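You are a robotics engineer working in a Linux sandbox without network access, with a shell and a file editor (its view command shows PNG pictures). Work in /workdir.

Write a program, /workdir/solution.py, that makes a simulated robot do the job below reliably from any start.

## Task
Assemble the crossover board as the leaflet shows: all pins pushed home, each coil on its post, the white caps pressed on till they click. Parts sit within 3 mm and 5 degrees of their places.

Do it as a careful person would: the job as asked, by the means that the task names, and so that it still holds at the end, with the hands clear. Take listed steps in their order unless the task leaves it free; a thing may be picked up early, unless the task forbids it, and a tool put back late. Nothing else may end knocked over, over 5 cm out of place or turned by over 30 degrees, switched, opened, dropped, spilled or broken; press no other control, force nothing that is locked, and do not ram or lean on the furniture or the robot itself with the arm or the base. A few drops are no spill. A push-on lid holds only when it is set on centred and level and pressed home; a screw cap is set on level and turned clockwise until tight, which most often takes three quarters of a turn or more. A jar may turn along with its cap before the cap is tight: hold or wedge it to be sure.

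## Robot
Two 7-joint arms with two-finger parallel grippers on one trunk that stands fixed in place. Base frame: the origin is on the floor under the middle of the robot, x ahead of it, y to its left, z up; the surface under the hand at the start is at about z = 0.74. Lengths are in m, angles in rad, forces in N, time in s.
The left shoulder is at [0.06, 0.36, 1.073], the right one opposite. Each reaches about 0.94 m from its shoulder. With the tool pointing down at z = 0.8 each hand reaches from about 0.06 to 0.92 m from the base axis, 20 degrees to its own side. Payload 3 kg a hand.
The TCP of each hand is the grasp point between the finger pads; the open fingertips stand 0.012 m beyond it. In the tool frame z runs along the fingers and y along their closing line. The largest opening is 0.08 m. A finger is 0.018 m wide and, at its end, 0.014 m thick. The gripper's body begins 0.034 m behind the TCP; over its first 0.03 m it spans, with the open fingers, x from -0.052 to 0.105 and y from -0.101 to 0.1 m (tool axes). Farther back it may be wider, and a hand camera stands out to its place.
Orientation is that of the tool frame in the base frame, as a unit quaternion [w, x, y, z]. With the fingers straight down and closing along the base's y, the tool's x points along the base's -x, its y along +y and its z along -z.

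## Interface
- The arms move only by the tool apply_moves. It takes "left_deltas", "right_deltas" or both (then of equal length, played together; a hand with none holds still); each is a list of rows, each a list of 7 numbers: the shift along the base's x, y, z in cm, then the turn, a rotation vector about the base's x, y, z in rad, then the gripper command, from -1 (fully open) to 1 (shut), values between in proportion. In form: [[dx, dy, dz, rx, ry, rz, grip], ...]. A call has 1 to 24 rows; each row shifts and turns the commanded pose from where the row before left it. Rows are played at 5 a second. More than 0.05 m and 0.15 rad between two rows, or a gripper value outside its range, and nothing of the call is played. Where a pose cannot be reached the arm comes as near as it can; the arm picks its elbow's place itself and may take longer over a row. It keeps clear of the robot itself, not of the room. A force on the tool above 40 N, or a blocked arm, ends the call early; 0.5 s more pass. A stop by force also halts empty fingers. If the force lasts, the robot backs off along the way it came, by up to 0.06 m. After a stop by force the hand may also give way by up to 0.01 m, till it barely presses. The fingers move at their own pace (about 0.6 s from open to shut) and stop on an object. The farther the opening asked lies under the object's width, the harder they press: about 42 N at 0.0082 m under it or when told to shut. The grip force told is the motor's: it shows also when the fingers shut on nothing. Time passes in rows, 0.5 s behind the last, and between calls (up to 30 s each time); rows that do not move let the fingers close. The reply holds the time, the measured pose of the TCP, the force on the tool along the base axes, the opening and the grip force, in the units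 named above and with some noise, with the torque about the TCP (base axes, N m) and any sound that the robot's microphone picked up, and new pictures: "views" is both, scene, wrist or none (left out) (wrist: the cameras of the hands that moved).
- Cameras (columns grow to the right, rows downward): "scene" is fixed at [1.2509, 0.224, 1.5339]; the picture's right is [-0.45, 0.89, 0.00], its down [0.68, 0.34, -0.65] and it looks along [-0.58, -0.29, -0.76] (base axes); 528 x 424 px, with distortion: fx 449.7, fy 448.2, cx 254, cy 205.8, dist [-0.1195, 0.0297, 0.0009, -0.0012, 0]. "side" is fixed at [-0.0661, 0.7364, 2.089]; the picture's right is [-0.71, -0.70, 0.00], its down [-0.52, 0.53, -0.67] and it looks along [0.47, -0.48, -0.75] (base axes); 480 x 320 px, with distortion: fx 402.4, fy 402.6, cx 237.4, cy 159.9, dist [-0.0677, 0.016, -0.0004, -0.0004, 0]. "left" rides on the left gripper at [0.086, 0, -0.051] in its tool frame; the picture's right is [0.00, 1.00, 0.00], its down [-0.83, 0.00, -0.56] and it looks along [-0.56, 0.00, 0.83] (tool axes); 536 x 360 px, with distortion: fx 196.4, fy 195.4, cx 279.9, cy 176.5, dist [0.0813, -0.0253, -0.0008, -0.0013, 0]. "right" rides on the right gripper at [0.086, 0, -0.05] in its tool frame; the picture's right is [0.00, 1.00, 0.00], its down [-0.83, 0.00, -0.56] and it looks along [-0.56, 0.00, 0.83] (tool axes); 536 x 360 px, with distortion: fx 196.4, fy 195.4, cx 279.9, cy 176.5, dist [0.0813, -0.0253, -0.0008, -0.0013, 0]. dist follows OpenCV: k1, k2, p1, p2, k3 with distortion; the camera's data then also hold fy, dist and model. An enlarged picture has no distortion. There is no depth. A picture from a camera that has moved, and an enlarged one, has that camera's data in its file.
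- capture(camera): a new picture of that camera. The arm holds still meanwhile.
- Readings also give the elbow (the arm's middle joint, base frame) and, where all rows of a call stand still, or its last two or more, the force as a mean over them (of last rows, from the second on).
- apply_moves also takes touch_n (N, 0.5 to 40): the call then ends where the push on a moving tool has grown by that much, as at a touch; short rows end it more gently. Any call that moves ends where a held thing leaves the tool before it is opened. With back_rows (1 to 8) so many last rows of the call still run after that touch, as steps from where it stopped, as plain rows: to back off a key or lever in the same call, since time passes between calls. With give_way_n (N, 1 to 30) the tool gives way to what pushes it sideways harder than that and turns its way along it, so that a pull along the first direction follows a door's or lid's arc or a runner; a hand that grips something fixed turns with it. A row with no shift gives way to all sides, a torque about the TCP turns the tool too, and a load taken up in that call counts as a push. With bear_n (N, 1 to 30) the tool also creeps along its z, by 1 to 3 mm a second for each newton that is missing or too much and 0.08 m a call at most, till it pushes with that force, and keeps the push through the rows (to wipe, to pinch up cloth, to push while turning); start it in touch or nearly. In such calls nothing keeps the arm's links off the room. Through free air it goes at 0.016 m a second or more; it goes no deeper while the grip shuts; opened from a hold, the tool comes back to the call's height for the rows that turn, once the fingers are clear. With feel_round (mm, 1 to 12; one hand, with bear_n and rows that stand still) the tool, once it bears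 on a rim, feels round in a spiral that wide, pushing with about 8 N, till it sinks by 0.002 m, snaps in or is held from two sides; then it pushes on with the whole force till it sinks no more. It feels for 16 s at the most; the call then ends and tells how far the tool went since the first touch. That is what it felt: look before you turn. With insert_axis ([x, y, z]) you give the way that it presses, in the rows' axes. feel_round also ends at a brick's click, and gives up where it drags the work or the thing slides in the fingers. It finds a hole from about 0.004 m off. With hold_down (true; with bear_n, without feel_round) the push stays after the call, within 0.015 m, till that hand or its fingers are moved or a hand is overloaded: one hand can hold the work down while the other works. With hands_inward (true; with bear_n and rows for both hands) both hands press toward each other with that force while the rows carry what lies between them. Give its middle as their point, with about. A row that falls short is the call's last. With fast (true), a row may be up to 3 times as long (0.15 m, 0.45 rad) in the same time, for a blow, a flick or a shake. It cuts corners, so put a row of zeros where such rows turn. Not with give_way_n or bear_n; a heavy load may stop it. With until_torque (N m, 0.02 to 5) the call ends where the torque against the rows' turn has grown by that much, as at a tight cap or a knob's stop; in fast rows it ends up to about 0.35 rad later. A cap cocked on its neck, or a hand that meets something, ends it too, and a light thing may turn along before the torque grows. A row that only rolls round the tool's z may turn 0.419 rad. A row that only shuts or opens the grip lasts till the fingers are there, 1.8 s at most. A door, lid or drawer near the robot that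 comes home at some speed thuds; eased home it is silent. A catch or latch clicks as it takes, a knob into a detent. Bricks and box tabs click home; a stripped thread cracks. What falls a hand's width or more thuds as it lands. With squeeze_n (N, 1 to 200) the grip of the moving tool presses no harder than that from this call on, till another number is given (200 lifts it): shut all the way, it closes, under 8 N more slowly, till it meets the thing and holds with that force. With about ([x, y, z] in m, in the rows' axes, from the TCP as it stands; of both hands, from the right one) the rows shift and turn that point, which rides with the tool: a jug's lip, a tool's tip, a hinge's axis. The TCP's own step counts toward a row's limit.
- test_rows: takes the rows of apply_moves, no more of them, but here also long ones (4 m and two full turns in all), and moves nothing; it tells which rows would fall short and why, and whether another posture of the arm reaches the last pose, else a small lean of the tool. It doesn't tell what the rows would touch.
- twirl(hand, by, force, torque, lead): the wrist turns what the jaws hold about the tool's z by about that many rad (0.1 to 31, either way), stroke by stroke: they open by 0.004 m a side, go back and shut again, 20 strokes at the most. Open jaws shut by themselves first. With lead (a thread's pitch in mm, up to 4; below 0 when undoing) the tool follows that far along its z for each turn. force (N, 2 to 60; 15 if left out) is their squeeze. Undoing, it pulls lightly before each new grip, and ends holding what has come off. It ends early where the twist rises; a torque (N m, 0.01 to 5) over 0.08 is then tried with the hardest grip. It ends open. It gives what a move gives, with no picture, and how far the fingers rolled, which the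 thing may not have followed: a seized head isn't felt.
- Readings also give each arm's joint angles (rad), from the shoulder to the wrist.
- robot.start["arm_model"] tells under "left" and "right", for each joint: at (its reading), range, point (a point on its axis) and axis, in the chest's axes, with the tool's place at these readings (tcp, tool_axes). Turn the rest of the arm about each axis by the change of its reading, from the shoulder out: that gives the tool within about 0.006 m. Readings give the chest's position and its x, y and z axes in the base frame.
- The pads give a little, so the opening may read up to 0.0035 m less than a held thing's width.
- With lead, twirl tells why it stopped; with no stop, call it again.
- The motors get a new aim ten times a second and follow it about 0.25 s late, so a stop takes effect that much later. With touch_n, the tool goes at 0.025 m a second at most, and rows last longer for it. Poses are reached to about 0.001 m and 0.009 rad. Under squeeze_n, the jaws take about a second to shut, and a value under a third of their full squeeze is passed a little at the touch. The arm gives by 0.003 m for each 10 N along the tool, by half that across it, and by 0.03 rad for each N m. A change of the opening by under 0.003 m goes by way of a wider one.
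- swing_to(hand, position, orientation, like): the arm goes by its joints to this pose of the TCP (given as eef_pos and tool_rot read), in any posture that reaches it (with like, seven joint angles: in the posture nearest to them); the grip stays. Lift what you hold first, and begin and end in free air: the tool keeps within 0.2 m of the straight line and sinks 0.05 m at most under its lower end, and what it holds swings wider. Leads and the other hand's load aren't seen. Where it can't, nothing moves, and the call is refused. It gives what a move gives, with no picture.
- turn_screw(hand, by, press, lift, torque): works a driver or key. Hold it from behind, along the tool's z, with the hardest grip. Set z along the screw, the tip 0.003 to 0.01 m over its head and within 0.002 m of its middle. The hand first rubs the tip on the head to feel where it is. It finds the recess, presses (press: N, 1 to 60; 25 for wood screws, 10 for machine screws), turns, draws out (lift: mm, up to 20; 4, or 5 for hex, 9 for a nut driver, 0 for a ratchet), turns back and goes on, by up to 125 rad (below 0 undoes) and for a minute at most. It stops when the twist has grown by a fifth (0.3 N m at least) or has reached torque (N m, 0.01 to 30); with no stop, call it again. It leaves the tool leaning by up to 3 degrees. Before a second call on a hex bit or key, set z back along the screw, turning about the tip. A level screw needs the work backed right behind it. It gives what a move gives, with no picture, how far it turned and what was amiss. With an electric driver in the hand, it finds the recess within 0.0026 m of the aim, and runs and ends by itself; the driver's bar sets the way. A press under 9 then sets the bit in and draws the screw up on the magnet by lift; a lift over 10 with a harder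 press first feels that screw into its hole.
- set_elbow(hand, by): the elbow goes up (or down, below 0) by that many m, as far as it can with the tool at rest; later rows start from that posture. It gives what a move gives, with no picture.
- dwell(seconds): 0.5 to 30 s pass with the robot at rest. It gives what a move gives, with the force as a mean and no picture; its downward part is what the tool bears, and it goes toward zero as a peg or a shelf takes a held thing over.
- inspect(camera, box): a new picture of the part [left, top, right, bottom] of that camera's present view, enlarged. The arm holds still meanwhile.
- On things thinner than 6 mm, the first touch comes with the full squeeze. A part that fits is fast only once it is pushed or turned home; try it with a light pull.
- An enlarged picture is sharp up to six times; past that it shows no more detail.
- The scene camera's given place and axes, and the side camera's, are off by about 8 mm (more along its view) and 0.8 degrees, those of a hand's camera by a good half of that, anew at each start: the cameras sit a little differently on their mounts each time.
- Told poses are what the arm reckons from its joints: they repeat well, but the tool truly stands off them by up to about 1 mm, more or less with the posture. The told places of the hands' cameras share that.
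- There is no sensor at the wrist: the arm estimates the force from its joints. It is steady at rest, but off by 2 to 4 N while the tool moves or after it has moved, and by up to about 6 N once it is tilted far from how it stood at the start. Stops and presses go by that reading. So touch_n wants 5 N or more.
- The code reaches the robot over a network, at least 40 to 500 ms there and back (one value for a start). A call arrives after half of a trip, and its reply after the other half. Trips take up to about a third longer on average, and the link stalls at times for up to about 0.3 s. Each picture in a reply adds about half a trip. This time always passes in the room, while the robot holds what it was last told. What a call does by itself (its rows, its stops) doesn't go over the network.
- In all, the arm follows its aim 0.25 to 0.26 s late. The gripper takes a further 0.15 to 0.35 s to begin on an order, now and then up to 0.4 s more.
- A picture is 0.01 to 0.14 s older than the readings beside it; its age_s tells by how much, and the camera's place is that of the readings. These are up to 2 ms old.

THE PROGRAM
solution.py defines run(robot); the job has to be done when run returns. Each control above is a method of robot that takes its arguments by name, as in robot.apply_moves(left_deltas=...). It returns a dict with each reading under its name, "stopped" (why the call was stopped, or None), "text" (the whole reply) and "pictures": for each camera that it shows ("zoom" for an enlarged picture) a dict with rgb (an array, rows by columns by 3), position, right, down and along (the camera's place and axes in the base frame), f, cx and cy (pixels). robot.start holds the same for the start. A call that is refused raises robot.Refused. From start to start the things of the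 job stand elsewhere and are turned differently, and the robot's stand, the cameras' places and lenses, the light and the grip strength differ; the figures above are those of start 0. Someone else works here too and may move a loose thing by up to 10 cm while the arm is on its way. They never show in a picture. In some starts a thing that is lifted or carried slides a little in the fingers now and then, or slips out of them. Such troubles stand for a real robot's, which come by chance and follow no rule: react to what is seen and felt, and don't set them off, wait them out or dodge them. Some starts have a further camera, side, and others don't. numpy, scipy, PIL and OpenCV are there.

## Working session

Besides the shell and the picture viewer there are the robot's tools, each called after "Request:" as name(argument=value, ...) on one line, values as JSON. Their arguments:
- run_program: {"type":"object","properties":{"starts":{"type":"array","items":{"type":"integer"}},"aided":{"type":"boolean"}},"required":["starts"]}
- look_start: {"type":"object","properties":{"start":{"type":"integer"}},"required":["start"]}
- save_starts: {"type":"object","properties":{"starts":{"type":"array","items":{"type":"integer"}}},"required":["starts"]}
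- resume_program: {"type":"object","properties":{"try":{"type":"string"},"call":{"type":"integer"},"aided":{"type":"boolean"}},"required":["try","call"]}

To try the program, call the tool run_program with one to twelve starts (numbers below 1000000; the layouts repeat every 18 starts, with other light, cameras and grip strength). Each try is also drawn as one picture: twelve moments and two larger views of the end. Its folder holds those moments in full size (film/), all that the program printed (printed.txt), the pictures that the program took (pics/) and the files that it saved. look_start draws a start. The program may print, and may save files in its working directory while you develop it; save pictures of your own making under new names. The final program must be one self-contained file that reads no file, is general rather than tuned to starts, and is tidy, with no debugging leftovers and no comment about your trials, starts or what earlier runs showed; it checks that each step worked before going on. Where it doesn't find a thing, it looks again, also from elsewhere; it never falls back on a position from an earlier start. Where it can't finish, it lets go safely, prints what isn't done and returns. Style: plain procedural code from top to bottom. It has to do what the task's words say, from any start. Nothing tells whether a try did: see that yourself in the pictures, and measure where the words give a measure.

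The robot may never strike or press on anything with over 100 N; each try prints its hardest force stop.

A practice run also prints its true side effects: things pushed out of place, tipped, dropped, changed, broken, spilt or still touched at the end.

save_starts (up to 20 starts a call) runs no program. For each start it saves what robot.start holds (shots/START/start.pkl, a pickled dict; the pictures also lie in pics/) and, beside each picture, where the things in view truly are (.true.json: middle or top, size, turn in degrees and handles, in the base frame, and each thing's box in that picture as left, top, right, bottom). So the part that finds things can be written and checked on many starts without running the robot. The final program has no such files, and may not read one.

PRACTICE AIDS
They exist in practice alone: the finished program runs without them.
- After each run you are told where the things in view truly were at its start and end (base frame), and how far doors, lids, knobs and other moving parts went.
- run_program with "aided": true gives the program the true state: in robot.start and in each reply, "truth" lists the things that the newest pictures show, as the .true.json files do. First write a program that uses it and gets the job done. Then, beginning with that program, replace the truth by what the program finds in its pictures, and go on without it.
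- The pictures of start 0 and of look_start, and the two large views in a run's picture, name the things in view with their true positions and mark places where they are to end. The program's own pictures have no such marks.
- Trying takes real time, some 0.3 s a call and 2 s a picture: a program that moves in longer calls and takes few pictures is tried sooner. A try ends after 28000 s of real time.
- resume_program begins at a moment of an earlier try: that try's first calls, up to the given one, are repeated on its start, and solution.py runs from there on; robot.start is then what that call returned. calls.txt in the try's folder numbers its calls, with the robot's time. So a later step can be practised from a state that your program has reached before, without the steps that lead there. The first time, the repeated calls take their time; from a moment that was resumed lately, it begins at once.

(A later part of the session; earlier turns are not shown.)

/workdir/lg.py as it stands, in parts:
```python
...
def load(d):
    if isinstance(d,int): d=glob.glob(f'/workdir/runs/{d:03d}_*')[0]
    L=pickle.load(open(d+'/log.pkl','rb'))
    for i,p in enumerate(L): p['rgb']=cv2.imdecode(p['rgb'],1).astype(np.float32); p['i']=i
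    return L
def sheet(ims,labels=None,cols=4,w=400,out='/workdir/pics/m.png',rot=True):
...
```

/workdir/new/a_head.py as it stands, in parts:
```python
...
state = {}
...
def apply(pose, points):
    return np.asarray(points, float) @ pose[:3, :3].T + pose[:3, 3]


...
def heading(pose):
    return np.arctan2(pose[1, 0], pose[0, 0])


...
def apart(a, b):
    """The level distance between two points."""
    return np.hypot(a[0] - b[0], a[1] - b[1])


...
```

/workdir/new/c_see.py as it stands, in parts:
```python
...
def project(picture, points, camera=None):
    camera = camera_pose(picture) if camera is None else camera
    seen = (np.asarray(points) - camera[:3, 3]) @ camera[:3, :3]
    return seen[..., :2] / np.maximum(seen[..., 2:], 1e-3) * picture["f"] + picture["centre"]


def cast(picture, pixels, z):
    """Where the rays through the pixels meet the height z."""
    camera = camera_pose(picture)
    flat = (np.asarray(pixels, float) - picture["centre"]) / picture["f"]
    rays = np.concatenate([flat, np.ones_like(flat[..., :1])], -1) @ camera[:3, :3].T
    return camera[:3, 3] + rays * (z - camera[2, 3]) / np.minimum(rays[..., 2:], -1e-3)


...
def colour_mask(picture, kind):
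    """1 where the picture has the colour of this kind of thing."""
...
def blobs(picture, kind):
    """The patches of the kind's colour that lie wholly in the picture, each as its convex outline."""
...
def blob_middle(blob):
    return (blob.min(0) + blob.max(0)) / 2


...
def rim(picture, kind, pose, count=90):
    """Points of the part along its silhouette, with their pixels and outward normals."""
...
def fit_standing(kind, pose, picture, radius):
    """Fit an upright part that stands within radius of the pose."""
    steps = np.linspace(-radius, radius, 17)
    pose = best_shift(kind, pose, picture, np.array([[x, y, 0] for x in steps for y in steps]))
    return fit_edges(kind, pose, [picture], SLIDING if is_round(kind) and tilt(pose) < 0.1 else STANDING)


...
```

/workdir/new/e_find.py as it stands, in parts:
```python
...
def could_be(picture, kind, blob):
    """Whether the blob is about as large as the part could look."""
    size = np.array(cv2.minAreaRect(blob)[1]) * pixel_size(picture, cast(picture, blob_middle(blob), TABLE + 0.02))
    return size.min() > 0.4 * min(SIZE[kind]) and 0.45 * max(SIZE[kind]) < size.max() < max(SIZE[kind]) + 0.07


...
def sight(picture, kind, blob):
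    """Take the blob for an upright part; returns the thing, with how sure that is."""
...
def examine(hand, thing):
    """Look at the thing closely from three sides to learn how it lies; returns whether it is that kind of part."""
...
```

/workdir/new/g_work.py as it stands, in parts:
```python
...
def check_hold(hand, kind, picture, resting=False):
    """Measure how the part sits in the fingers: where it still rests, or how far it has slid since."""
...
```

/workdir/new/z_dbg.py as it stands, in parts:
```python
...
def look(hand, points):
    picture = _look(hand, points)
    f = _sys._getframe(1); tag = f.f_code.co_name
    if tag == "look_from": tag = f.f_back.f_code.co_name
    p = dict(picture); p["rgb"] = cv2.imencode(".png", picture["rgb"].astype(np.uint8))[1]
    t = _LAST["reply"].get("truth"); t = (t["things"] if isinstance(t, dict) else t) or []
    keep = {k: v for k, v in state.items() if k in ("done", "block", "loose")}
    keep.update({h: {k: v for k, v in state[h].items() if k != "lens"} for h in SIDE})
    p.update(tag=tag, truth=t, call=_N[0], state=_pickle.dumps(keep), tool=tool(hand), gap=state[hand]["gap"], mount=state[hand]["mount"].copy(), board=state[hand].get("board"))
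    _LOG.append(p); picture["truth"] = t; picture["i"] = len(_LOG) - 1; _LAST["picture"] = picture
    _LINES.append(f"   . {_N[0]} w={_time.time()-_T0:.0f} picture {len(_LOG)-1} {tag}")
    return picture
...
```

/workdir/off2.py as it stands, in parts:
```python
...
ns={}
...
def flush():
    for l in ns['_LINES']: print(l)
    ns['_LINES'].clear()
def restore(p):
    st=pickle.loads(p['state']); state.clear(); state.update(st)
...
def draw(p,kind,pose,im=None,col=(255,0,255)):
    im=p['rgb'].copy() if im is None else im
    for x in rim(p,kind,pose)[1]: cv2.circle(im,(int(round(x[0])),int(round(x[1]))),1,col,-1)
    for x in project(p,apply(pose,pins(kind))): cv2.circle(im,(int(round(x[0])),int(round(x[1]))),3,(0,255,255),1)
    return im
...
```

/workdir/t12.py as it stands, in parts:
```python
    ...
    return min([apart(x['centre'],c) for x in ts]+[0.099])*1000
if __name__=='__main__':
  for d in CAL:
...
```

```bash
cd /workdir && grep -v '^   \.' runs/012_start12/trace.txt | sed -n '/STEP C3/,$p' | cut -c1-190 | head -24; echo; grep -v '^   \.' runs/012_start0/trace.txt | sed -n '/STEP C3/,$p' | cut -c1-190 | head -16
```

```text
[155] STEP C3
[157] block [ 0.7273 -0.2732] 90.0 2.0
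[157] seen p45 blue c 0.806 -0.314 q0.52?; red ca 0.806 -0.235 q0.38?
[164] ends blue capacitor [0.05  0.083] [0.03 3.12]
[164] examined p46 blue capacitor [ 0.8036 -0.3122  0.7731] z [ 0.03  0.   -1.  ] x [-0.9   0.43 -0.02] q0.75 err=[ 0.6 -0.2  7.6] true yaw -90.0 tilt 0
[165] plan right blue capacitor [ 0.795 -0.313  0.783] tw-0.01 lean39 roll0 -> [ 0.608 -0.027  0.766] tw-0.25 lean-38 roll-0 tilt104 [4.5]
[167] near p49 [ 1.6 -0.2  0. ] 4.9deg q0.92 err=[ 2.1 -0.3  7.6] true yaw -90.0 tilt 0
[171] hold p50 [-1.5 -0.2  0.9] 0.2deg q0.87 gap0.0206 err=[-0.3 -0.8  7.5] true yaw -90.0 tilt 0
[174] hold p51 [-0.8  0.1 -0.5] 1.4deg q0.99 gap0.0206 err=[6.6 1.9 1.7] true yaw -75.0 tilt 77
[178] touch 0.3 False
[182] seen p52 blue c 0.597 -0.029 q0.68?
[189] ends blue capacitor [0.014 0.237] [1.56 1.58]
[189] examined p53 blue capacitor [ 0.5982 -0.0281  0.7521] z [ 0.96  0.29 -0.01] x [-0.28  0.9  -0.33] q0.97 err=[-0.2 -0.1  1.1] true yaw -73.0 tilt 90
[191] test_rows left hand would fall short: row 2, 3, 4, 5, 6 (row 2: the arm would meet the other arm; short by 0.127 m and 0.227 rad; another posture of the arm reaches the last pose)
[192] test_rows left hand would fall short: row 2, 3, 4, 5, 6 (row 2: the arm would meet the other arm; short by 0.137 m and 0.209 rad; another posture of the arm reaches the last pose)
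[193] test_rows left hand would fall short: row 2, 3, 4, 5, 6 (row 2: the arm would meet the other arm; short by 0.06 m and 0.401 rad; another posture of the arm reaches the last pose)
[193] plan right blue capacitor [ 0.598 -0.028  0.758] tw-0.26 lean-39 roll0 -> [ 0.65  -0.235  0.776] tw0.13 lean40 roll0 tilt11 [3.1]
[195] near p56 [0.6 0.1 0. ] -0.1deg q0.97 err=[ 0.5 -0.1  1.1] true yaw -73.0 tilt 90
[198] hold p57 [ 0.1  0.  -0.6] -0.0deg q0.91 gap0.0206 err=[ 0.6 -0.1  0.6] true yaw -73.0 tilt 90
[201] hold p58 [ 0.  -0.3  0.4] -0.0deg q0.71 gap0.0206 err=[ 0.3 -0.8  0.9] true yaw -86.0 tilt 10
[203] touch -0.0 False
[207] seen p59 blue c 0.655 -0.233 q0.73
[214] ends blue capacitor [0.05  0.073] [0.01 3.13]
[214] examined p60 blue capacitor [ 0.6533 -0.2336  0.7733] z [ 0.    0.01 -1.  ] x [ 0.92 -0.39  0.  ] q0.88 err=[ 0.3 -0.7  7.8] true yaw -87.0 tilt 0

[136] STEP C3
[138] block [ 0.7946 -0.3134] 88.1 1.9
[138] seen p38 red ca 0.872 -0.279 q0.92; blue c 0.869 -0.356 q0.77
[139] plan right blue capacitor [ 0.869 -0.356  0.772] tw0.74 lean9 roll0 -> [ 0.692 -0.003  0.769] tw0.27 lean9 roll0 tilt0 [0.9]
[141] near p39 [-0.3  1.6  0. ] 0.0deg q0.87 err=[ 1.2 -0.1  0.6] true yaw -92.0 tilt 0
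[146] hold p40 [ 2.3 -0.7  0.1] -0.2deg q0.78 gap0.0211 err=[ 2.8  1.  -0.9] true yaw -92.0 tilt 0
[148] STOP stopped in row 10 (right hand): the held thing left the tool; the commanded pose is now the measured one
[152] seen p41 blue c 0.777 -0.257 q0.51?
[159] ends blue capacitor [0.045 0.306] [1.56 1.58]
[159] examined p42 blue capacitor [ 0.7785 -0.2615  0.7679] z [-0.99  0.14 -0.01] x [ 0.03  0.15 -0.99] q0.95 err=[ 0.  -1.   0.9] true yaw 82.0 tilt 90
[160] plan right blue capacitor [ 0.779 -0.262  0.774] tw-0.27 lean36 roll-0 -> [ 0.721 -0.265  0.773] tw1.55 lean-54 roll0 tilt0 [3.1]
[162] near p45 [-0.  0.  0.] -0.3deg q0.98 err=[ 0.  -0.9  0.9] true yaw 82.0 tilt 90
[166] hold p46 [ 2.  -0.5  0.1] 0.0deg q0.99 gap0.0207 err=[ 2.9 -1.7  1.1] true yaw 80.0 tilt 90
[169] hold p47 [-0.1 -0.4 -5.9] 0.0deg q0.59 gap0.0207 err=[ 0.7  0.4 -7.7] true yaw -94.0 tilt 1
[171] touch -4.5 False
[175] seen p48 blue c 0.722 -0.273 q0.82
```

```bash
cd /workdir && cat > vw.py <<'E'
# vw.py cols w run:idx,idx run:idx ...
import sys,lg,glob
ims=[];lab=[]
for a in sys.argv[3:]:
    r,ix=a.split(':'); L=lg.load(glob.glob('runs/'+r.replace('s','_start'))[0])
    for i in ix.split(','):
        b=[int(x) for x in i.split('-')]
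        for p in L[b[0]:b[-1]+1]: ims.append(p['rgb']); lab.append(f"{r} {p['i']} {p['tag']}")
lg.sheet(ims,lab,int(sys.argv[1]),int(sys.argv[2]))
E
python3 vw.py 3 536 012s8:14,15,16,17,24,25 012s12:45,46 012s0:38
```

```text
(no output)
```

View /workdir/pics/m.png

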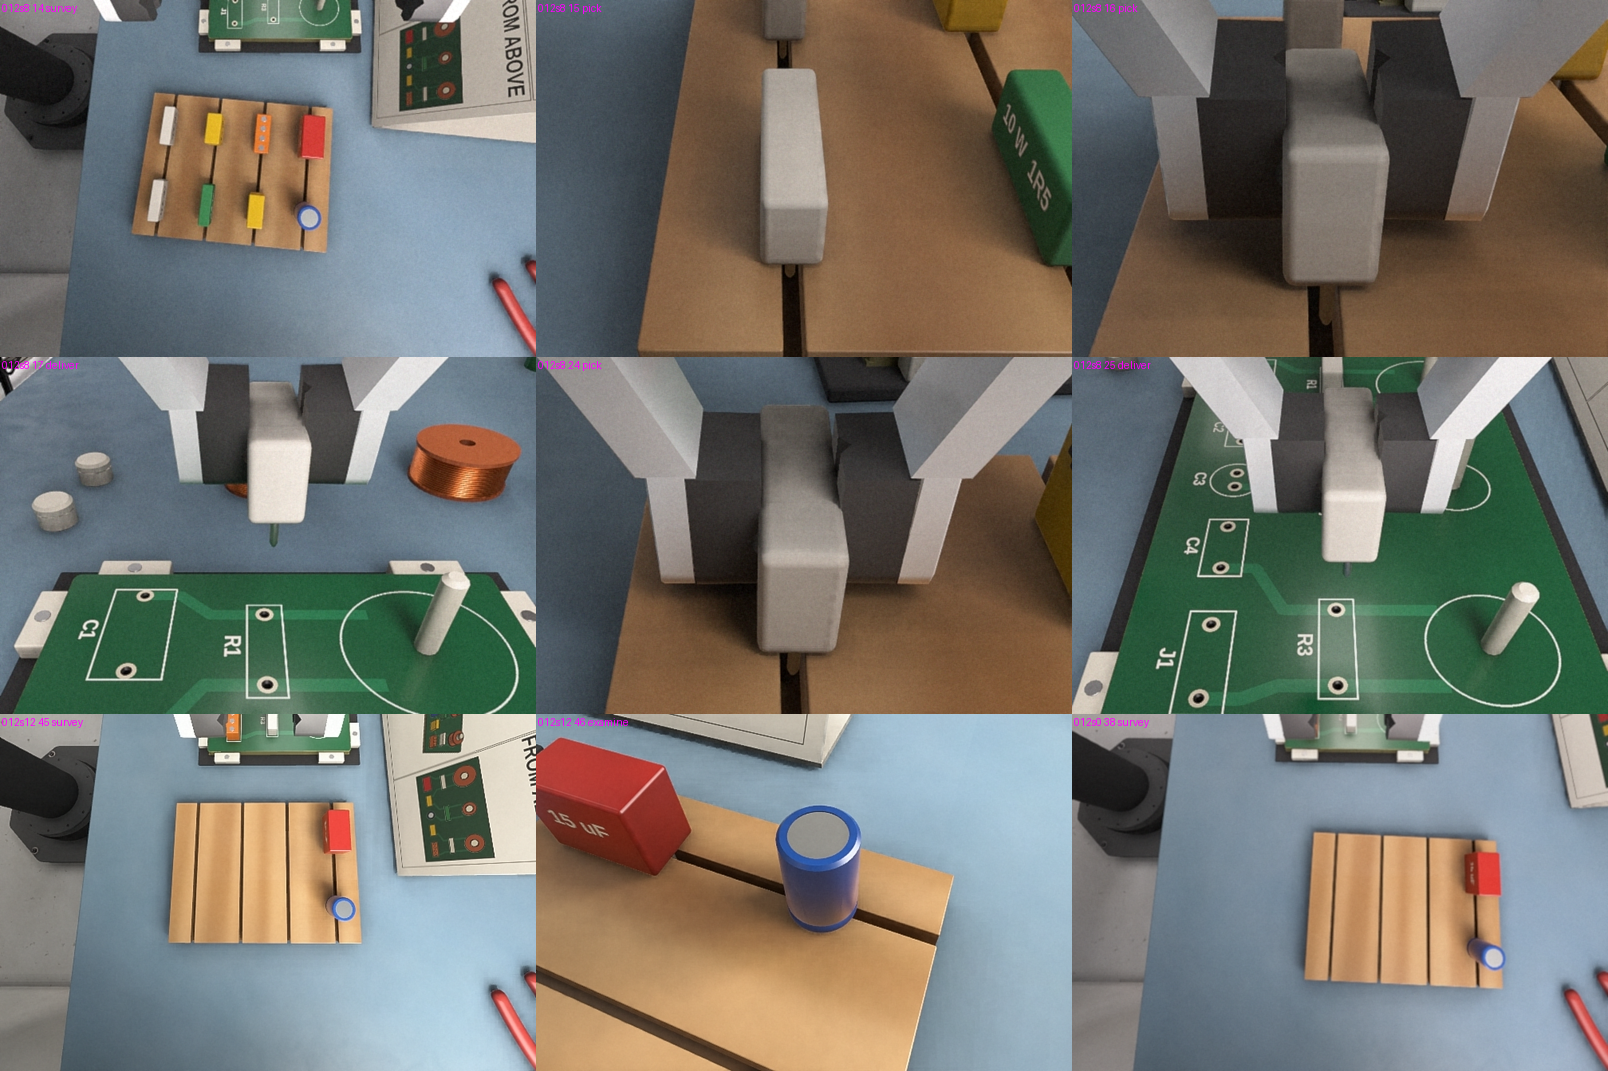

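```bash
cd /workdir && cat > t14.py <<'E'
from off2 import *
ims=[]
L=lg.load('runs/012_start8')
for i in (16,24):
    p=L[i]; restore(p); kind='white resistor'; h=p['hand']
    P=p['tool']@state[h]['hold']; im=draw(p,kind,P,None,(0,255,255)); check_hold(h,kind,p,True); im=draw(p,kind,p['tool']@state[h]['hold'],im)
    ims+=[im,colour_mask(p,kind)[...,None]*p['rgb']]
    hh,s,v=p['hsv']; c=project(p,apply(P,[[-0.0199,0,0.008],[0,0,0.0158],[0.015,0,0.0158]])).astype(int); print([(hh[y,x].round(),s[y,x].round(2),v[y,x].round()) for x,y in c])
L=lg.load('runs/012_start12'); p=L[45]; restore(p)
for kind in ('red capacitor','blue capacitor'):
    b=[b for b in blobs(p,kind) if could_be(p,kind,b)]
    for bb in b:
        t=sight(p,kind,bb)
        if apart(t['pose'][:3,3],(0.8,-0.27))<0.06:
            P,q=fit_standing(kind,t['pose'],p,0.01); print(kind,P[:3,3],heading(P),q)
            c=blob_middle(bb).astype(int); k=8
            im=cv2.resize(p['rgb'],None,fx=k,fy=k)
            for x in rim(p,kind,P)[1]: cv2.circle(im,(int(x[0]*k+k/2),int(x[1]*k+k/2)),2,(255,0,255),-1)
            ims.append(im[k*(c[1]-30):k*(c[1]+30),k*(c[0]-45):k*(c[0]+45)])
flush(); lg.sheet(ims,None,3,500)
E
python3 t14.py
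```

```text
[(np.float32(139.0), np.float32(0.03), np.float32(123.0)), (np.float32(170.0), np.float32(0.05), np.float32(73.0)), (np.float32(180.0), np.float32(0.05), np.float32(100.0))]
[(np.float32(70.0), np.float32(0.03), np.float32(133.0)), (np.float32(201.0), np.float32(0.06), np.float32(116.0)), (np.float32(174.0), np.float32(0.05), np.float32(84.0))]
red capacitor [ 0.80498592 -0.23486979  0.75635373] 1.524103732823268 0.3888888888888889
blue capacitor [ 0.80515462 -0.31302395  0.75635373] 1.571116389671121 0.5222222222222223
[0] hold p16 [ 5.1 -1.4 -0.9] -1.6deg q0.87 gap0.0104 err=[ 1.6  3.8 -1.5] true yaw -94.0 tilt 1
[0] hold p24 [ 3.1 -1.2 -1.1] -2.7deg q0.86 gap0.0106 err=[ 1.2  2.3 -1.8] true yaw -95.0 tilt 0
```

View /workdir/pics/m.png

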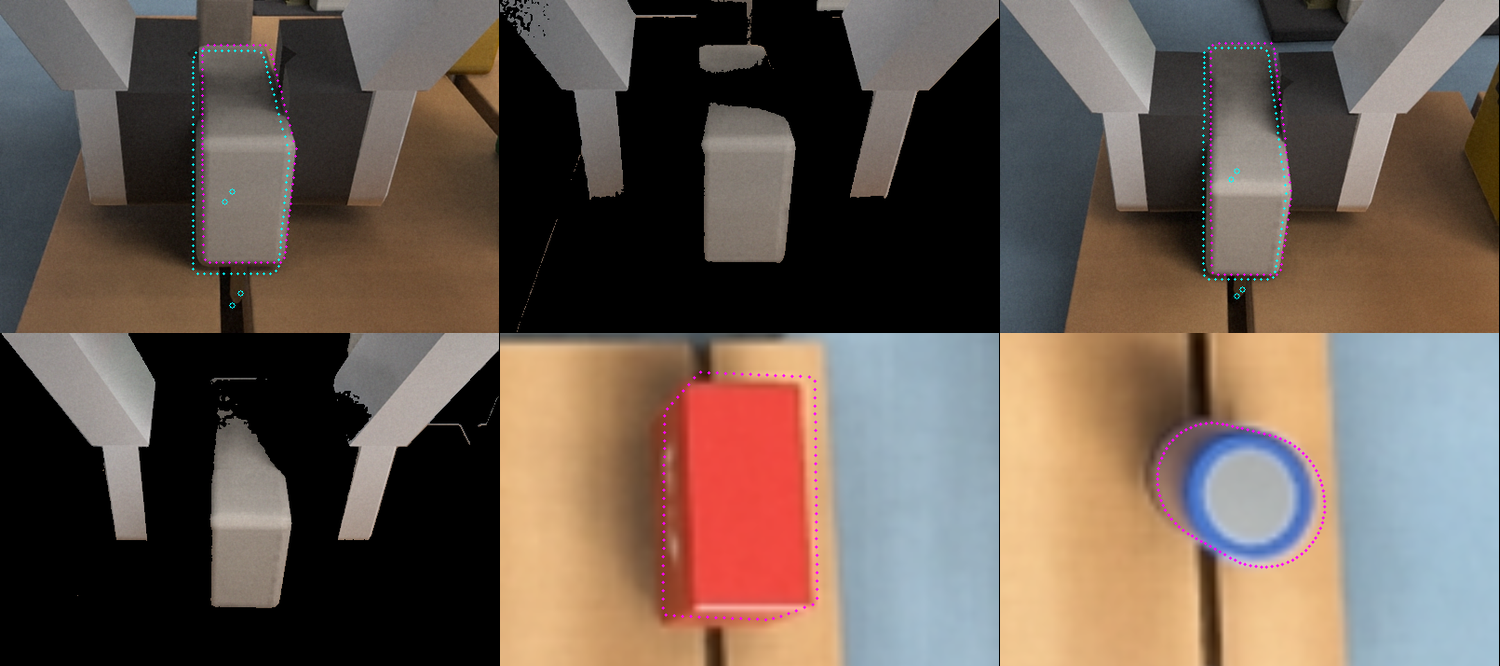

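```bash
cd /workdir && grep -v '^   \.' runs/012_start0/trace.txt | sed -n '/STEP C3/,/STEP C1/p' | cut -c1-170 | grep -v 'near\|test_rows\|block' | tail -32; grep -h 'ends' runs/012_*/trace.txt | cut -d' ' -f5- | tr '\n' ';'
```

```text
[535] hold p137 [-0.2 -0.   0.1] 0.3deg q0.73 gap0.0211 err=[ 2.  -3.4 -2.2] true yaw 157.0 tilt 12
[535] pressed 2.8 False
[538] hold p138 [-0.   0.2 -0.3] 0.1deg q0.79 gap0.0211 err=[ 4.  -2.6 -2.7] true yaw 174.0 tilt 12
[538] holes [[-0.28, 0.88, 0.0], [-0.28, 0.86, 0.0]]
[540] touch 2.7 False
[542] hold p139 [-0.4 -0.4  0.9] 0.1deg q0.61 gap0.0211 err=[ 3.  -3.1 -1.5] true yaw 174.0 tilt 12
[542] pressed 3.4 False
[545] hold p140 [ 0.5  0.5 -0.8] 0.1deg q0.76 gap0.0211 err=[ 2.3 -3.7 -2.6] true yaw 151.0 tilt 11
[545] holes [[-0.2, 0.79, 0.0], [-0.23, 0.75, 0.0]]
[549] touch 2.8 False
[551] hold p141 [0.1 0.1 0.1] 0.2deg q0.69 gap0.0211 err=[ 2.9 -4.4 -2.3] true yaw 151.0 tilt 12
[551] pressed 2.7 False
[554] hold p142 [-1.5 -0.   0.4] 0.2deg q0.82 gap0.0211 err=[ 2.7  2.9 -1.4] true yaw -93.0 tilt 4
[557] touch -0.6 False
[561] seen p143 blue c 0.718 -0.270 q0.87
[568] ends blue capacitor [0.05  0.043] [0.25 2.89]
[568] examined p144 blue capacitor [ 0.7185 -0.2667  0.7732] z [-0.1  -0.23  0.97] x [-0.73 -0.64 -0.23] q0.57 err=[1.9 2.1 0.8] true yaw -93.0 tilt 0
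[569] plan right blue capacitor [ 0.719 -0.267  0.773] tw1.00 lean9 roll0 -> [ 0.692 -0.003  0.77 ] tw-1.68 lean-6 roll0 tilt0 [1.5]
[575] hold p148 [-1.4 -0.7 -1.4] 4.4deg q0.81 gap0.0211 err=[ 2.   2.6 -1.5] true yaw -93.0 tilt 1
[578] hold p149 [1.3 0.2 0.3] 0.1deg q0.69 gap0.0211 err=[ 0.8 -3.3 -1.5] true yaw 125.0 tilt 10
[578] holes [[-0.15, 0.47, 0.0], [-0.15, 0.48, 0.0]]
[580] touch 5.7 False
[581] felt [-1.6  1.1  3.9] False
[583] hold p150 [ 0.3 -0.2 -0.7] 0.1deg q0.79 gap0.0211 err=[ 1.  -4.3 -2. ] true yaw 126.0 tilt 11
[583] pressed 3.0 False
[586] hold p151 [ 0.1 -0.1 -0.5] 0.0deg q0.73 gap0.0211 err=[ 2.  -4.2 -2.1] true yaw 131.0 tilt 11
[586] holes [[-0.82, -0.35, 0.0], [-0.82, -0.37, 0.0]]
[588] touch 4.4 False
[589] felt [-0.6  0.4  2.1] False
[591] hold p152 [ 0.8  0.4 -3.5] -0.0deg q0.64 gap0.0207 err=[ 2.6 -4.5 -6.6] true yaw 132.0 tilt 14
[591] pressed -1.6 False
[593] STEP C1
[0.045 0.306] [1.56 1.58];[0.05  0.065] [0.28 2.86];[0.259 0.012] [1.57 1.57];[0.05  0.053] [0.26 2.88];[0.013 0.226] [1.57 1.57];[0.05  0.045] [0.26 2.88];[0.05  0.071] [0.27 2.87];[0.014 0.25 ] [1.56 1.58];[0.05 0.04] [0.23 2.91];[0.05  0.041] [0.22 2.92];[0.05  0.043] [0.25 2.89];[0.05  0.043] [0.25 2.89];[0.05  0.021] [0.02 3.12];[0.05  0.083] [0.03 3.12];[0.014 0.237] [1.56 1.58];[0.05  0.073] [0.01 3.13];[0.235 0.012] [1.56 1.58];[0.05  0.081] [0.01 3.13];[0.016 0.244] [1.57 1.57];[0.05  0.085] [0.01 3.13];[0.014 0.226] [1.56 1.58];[0.05  0.077] [0.17 2.97];[0.05  0.054] [0.22 2.92];[0.054 0.214] [1.57 1.57];[0.05  0.078] [0.01 3.14];[0.012 0.251] [1.56 1.58];[0.05  0.071] [0.25 2.89];[0.05  0.089] [0.14 3.  ];[0.05  0.024] [0.01 3.13];
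```

```bash
cd /workdir && cat > t15.py <<'E'
from off2 import *
import sys
def replay(L,i,kind):
    P=L[i:i+3]; restore(P[0]); h=P[0]['hand']
    th=[t for t in state['loose'] if t['kind']==kind]
    c=cast(P[0],np.array([268,178]),0.765)
    th=min(th,key=lambda t:apart(t['pose'][:3,3],c))
    it=iter(P); ns['look_from']=lambda *a,**k: next(it)
    ok=examine(h,th); return P,th,ok
if __name__=='__main__':
    L=lg.load('runs/012_start0'); ims=[]
    for i in (144,42):
        P,th,ok=replay(L,i,'blue capacitor')
        ims+=[draw(p,'blue capacitor',th['pose']) for p in P]
    flush(); lg.sheet(ims,None,3,536)
E
python3 t15.py
```

```text
[0] ends blue capacitor [0.05  0.043] [0.25 2.89]
[0] examined p144 blue capacitor [ 0.7185 -0.2667  0.7732] z [-0.1  -0.23  0.97] x [-0.73 -0.64 -0.23] q0.57 err=[1.9 2.1 0.8] true yaw -93.0 tilt 0
[0] ends blue capacitor [0.045 0.306] [1.56 1.58]
[0] examined p42 blue capacitor [ 0.7785 -0.2615  0.7679] z [-0.99  0.14 -0.01] x [ 0.03  0.15 -0.99] q0.95 err=[ 0.  -1.   0.9] true yaw 82.0 tilt 90
```

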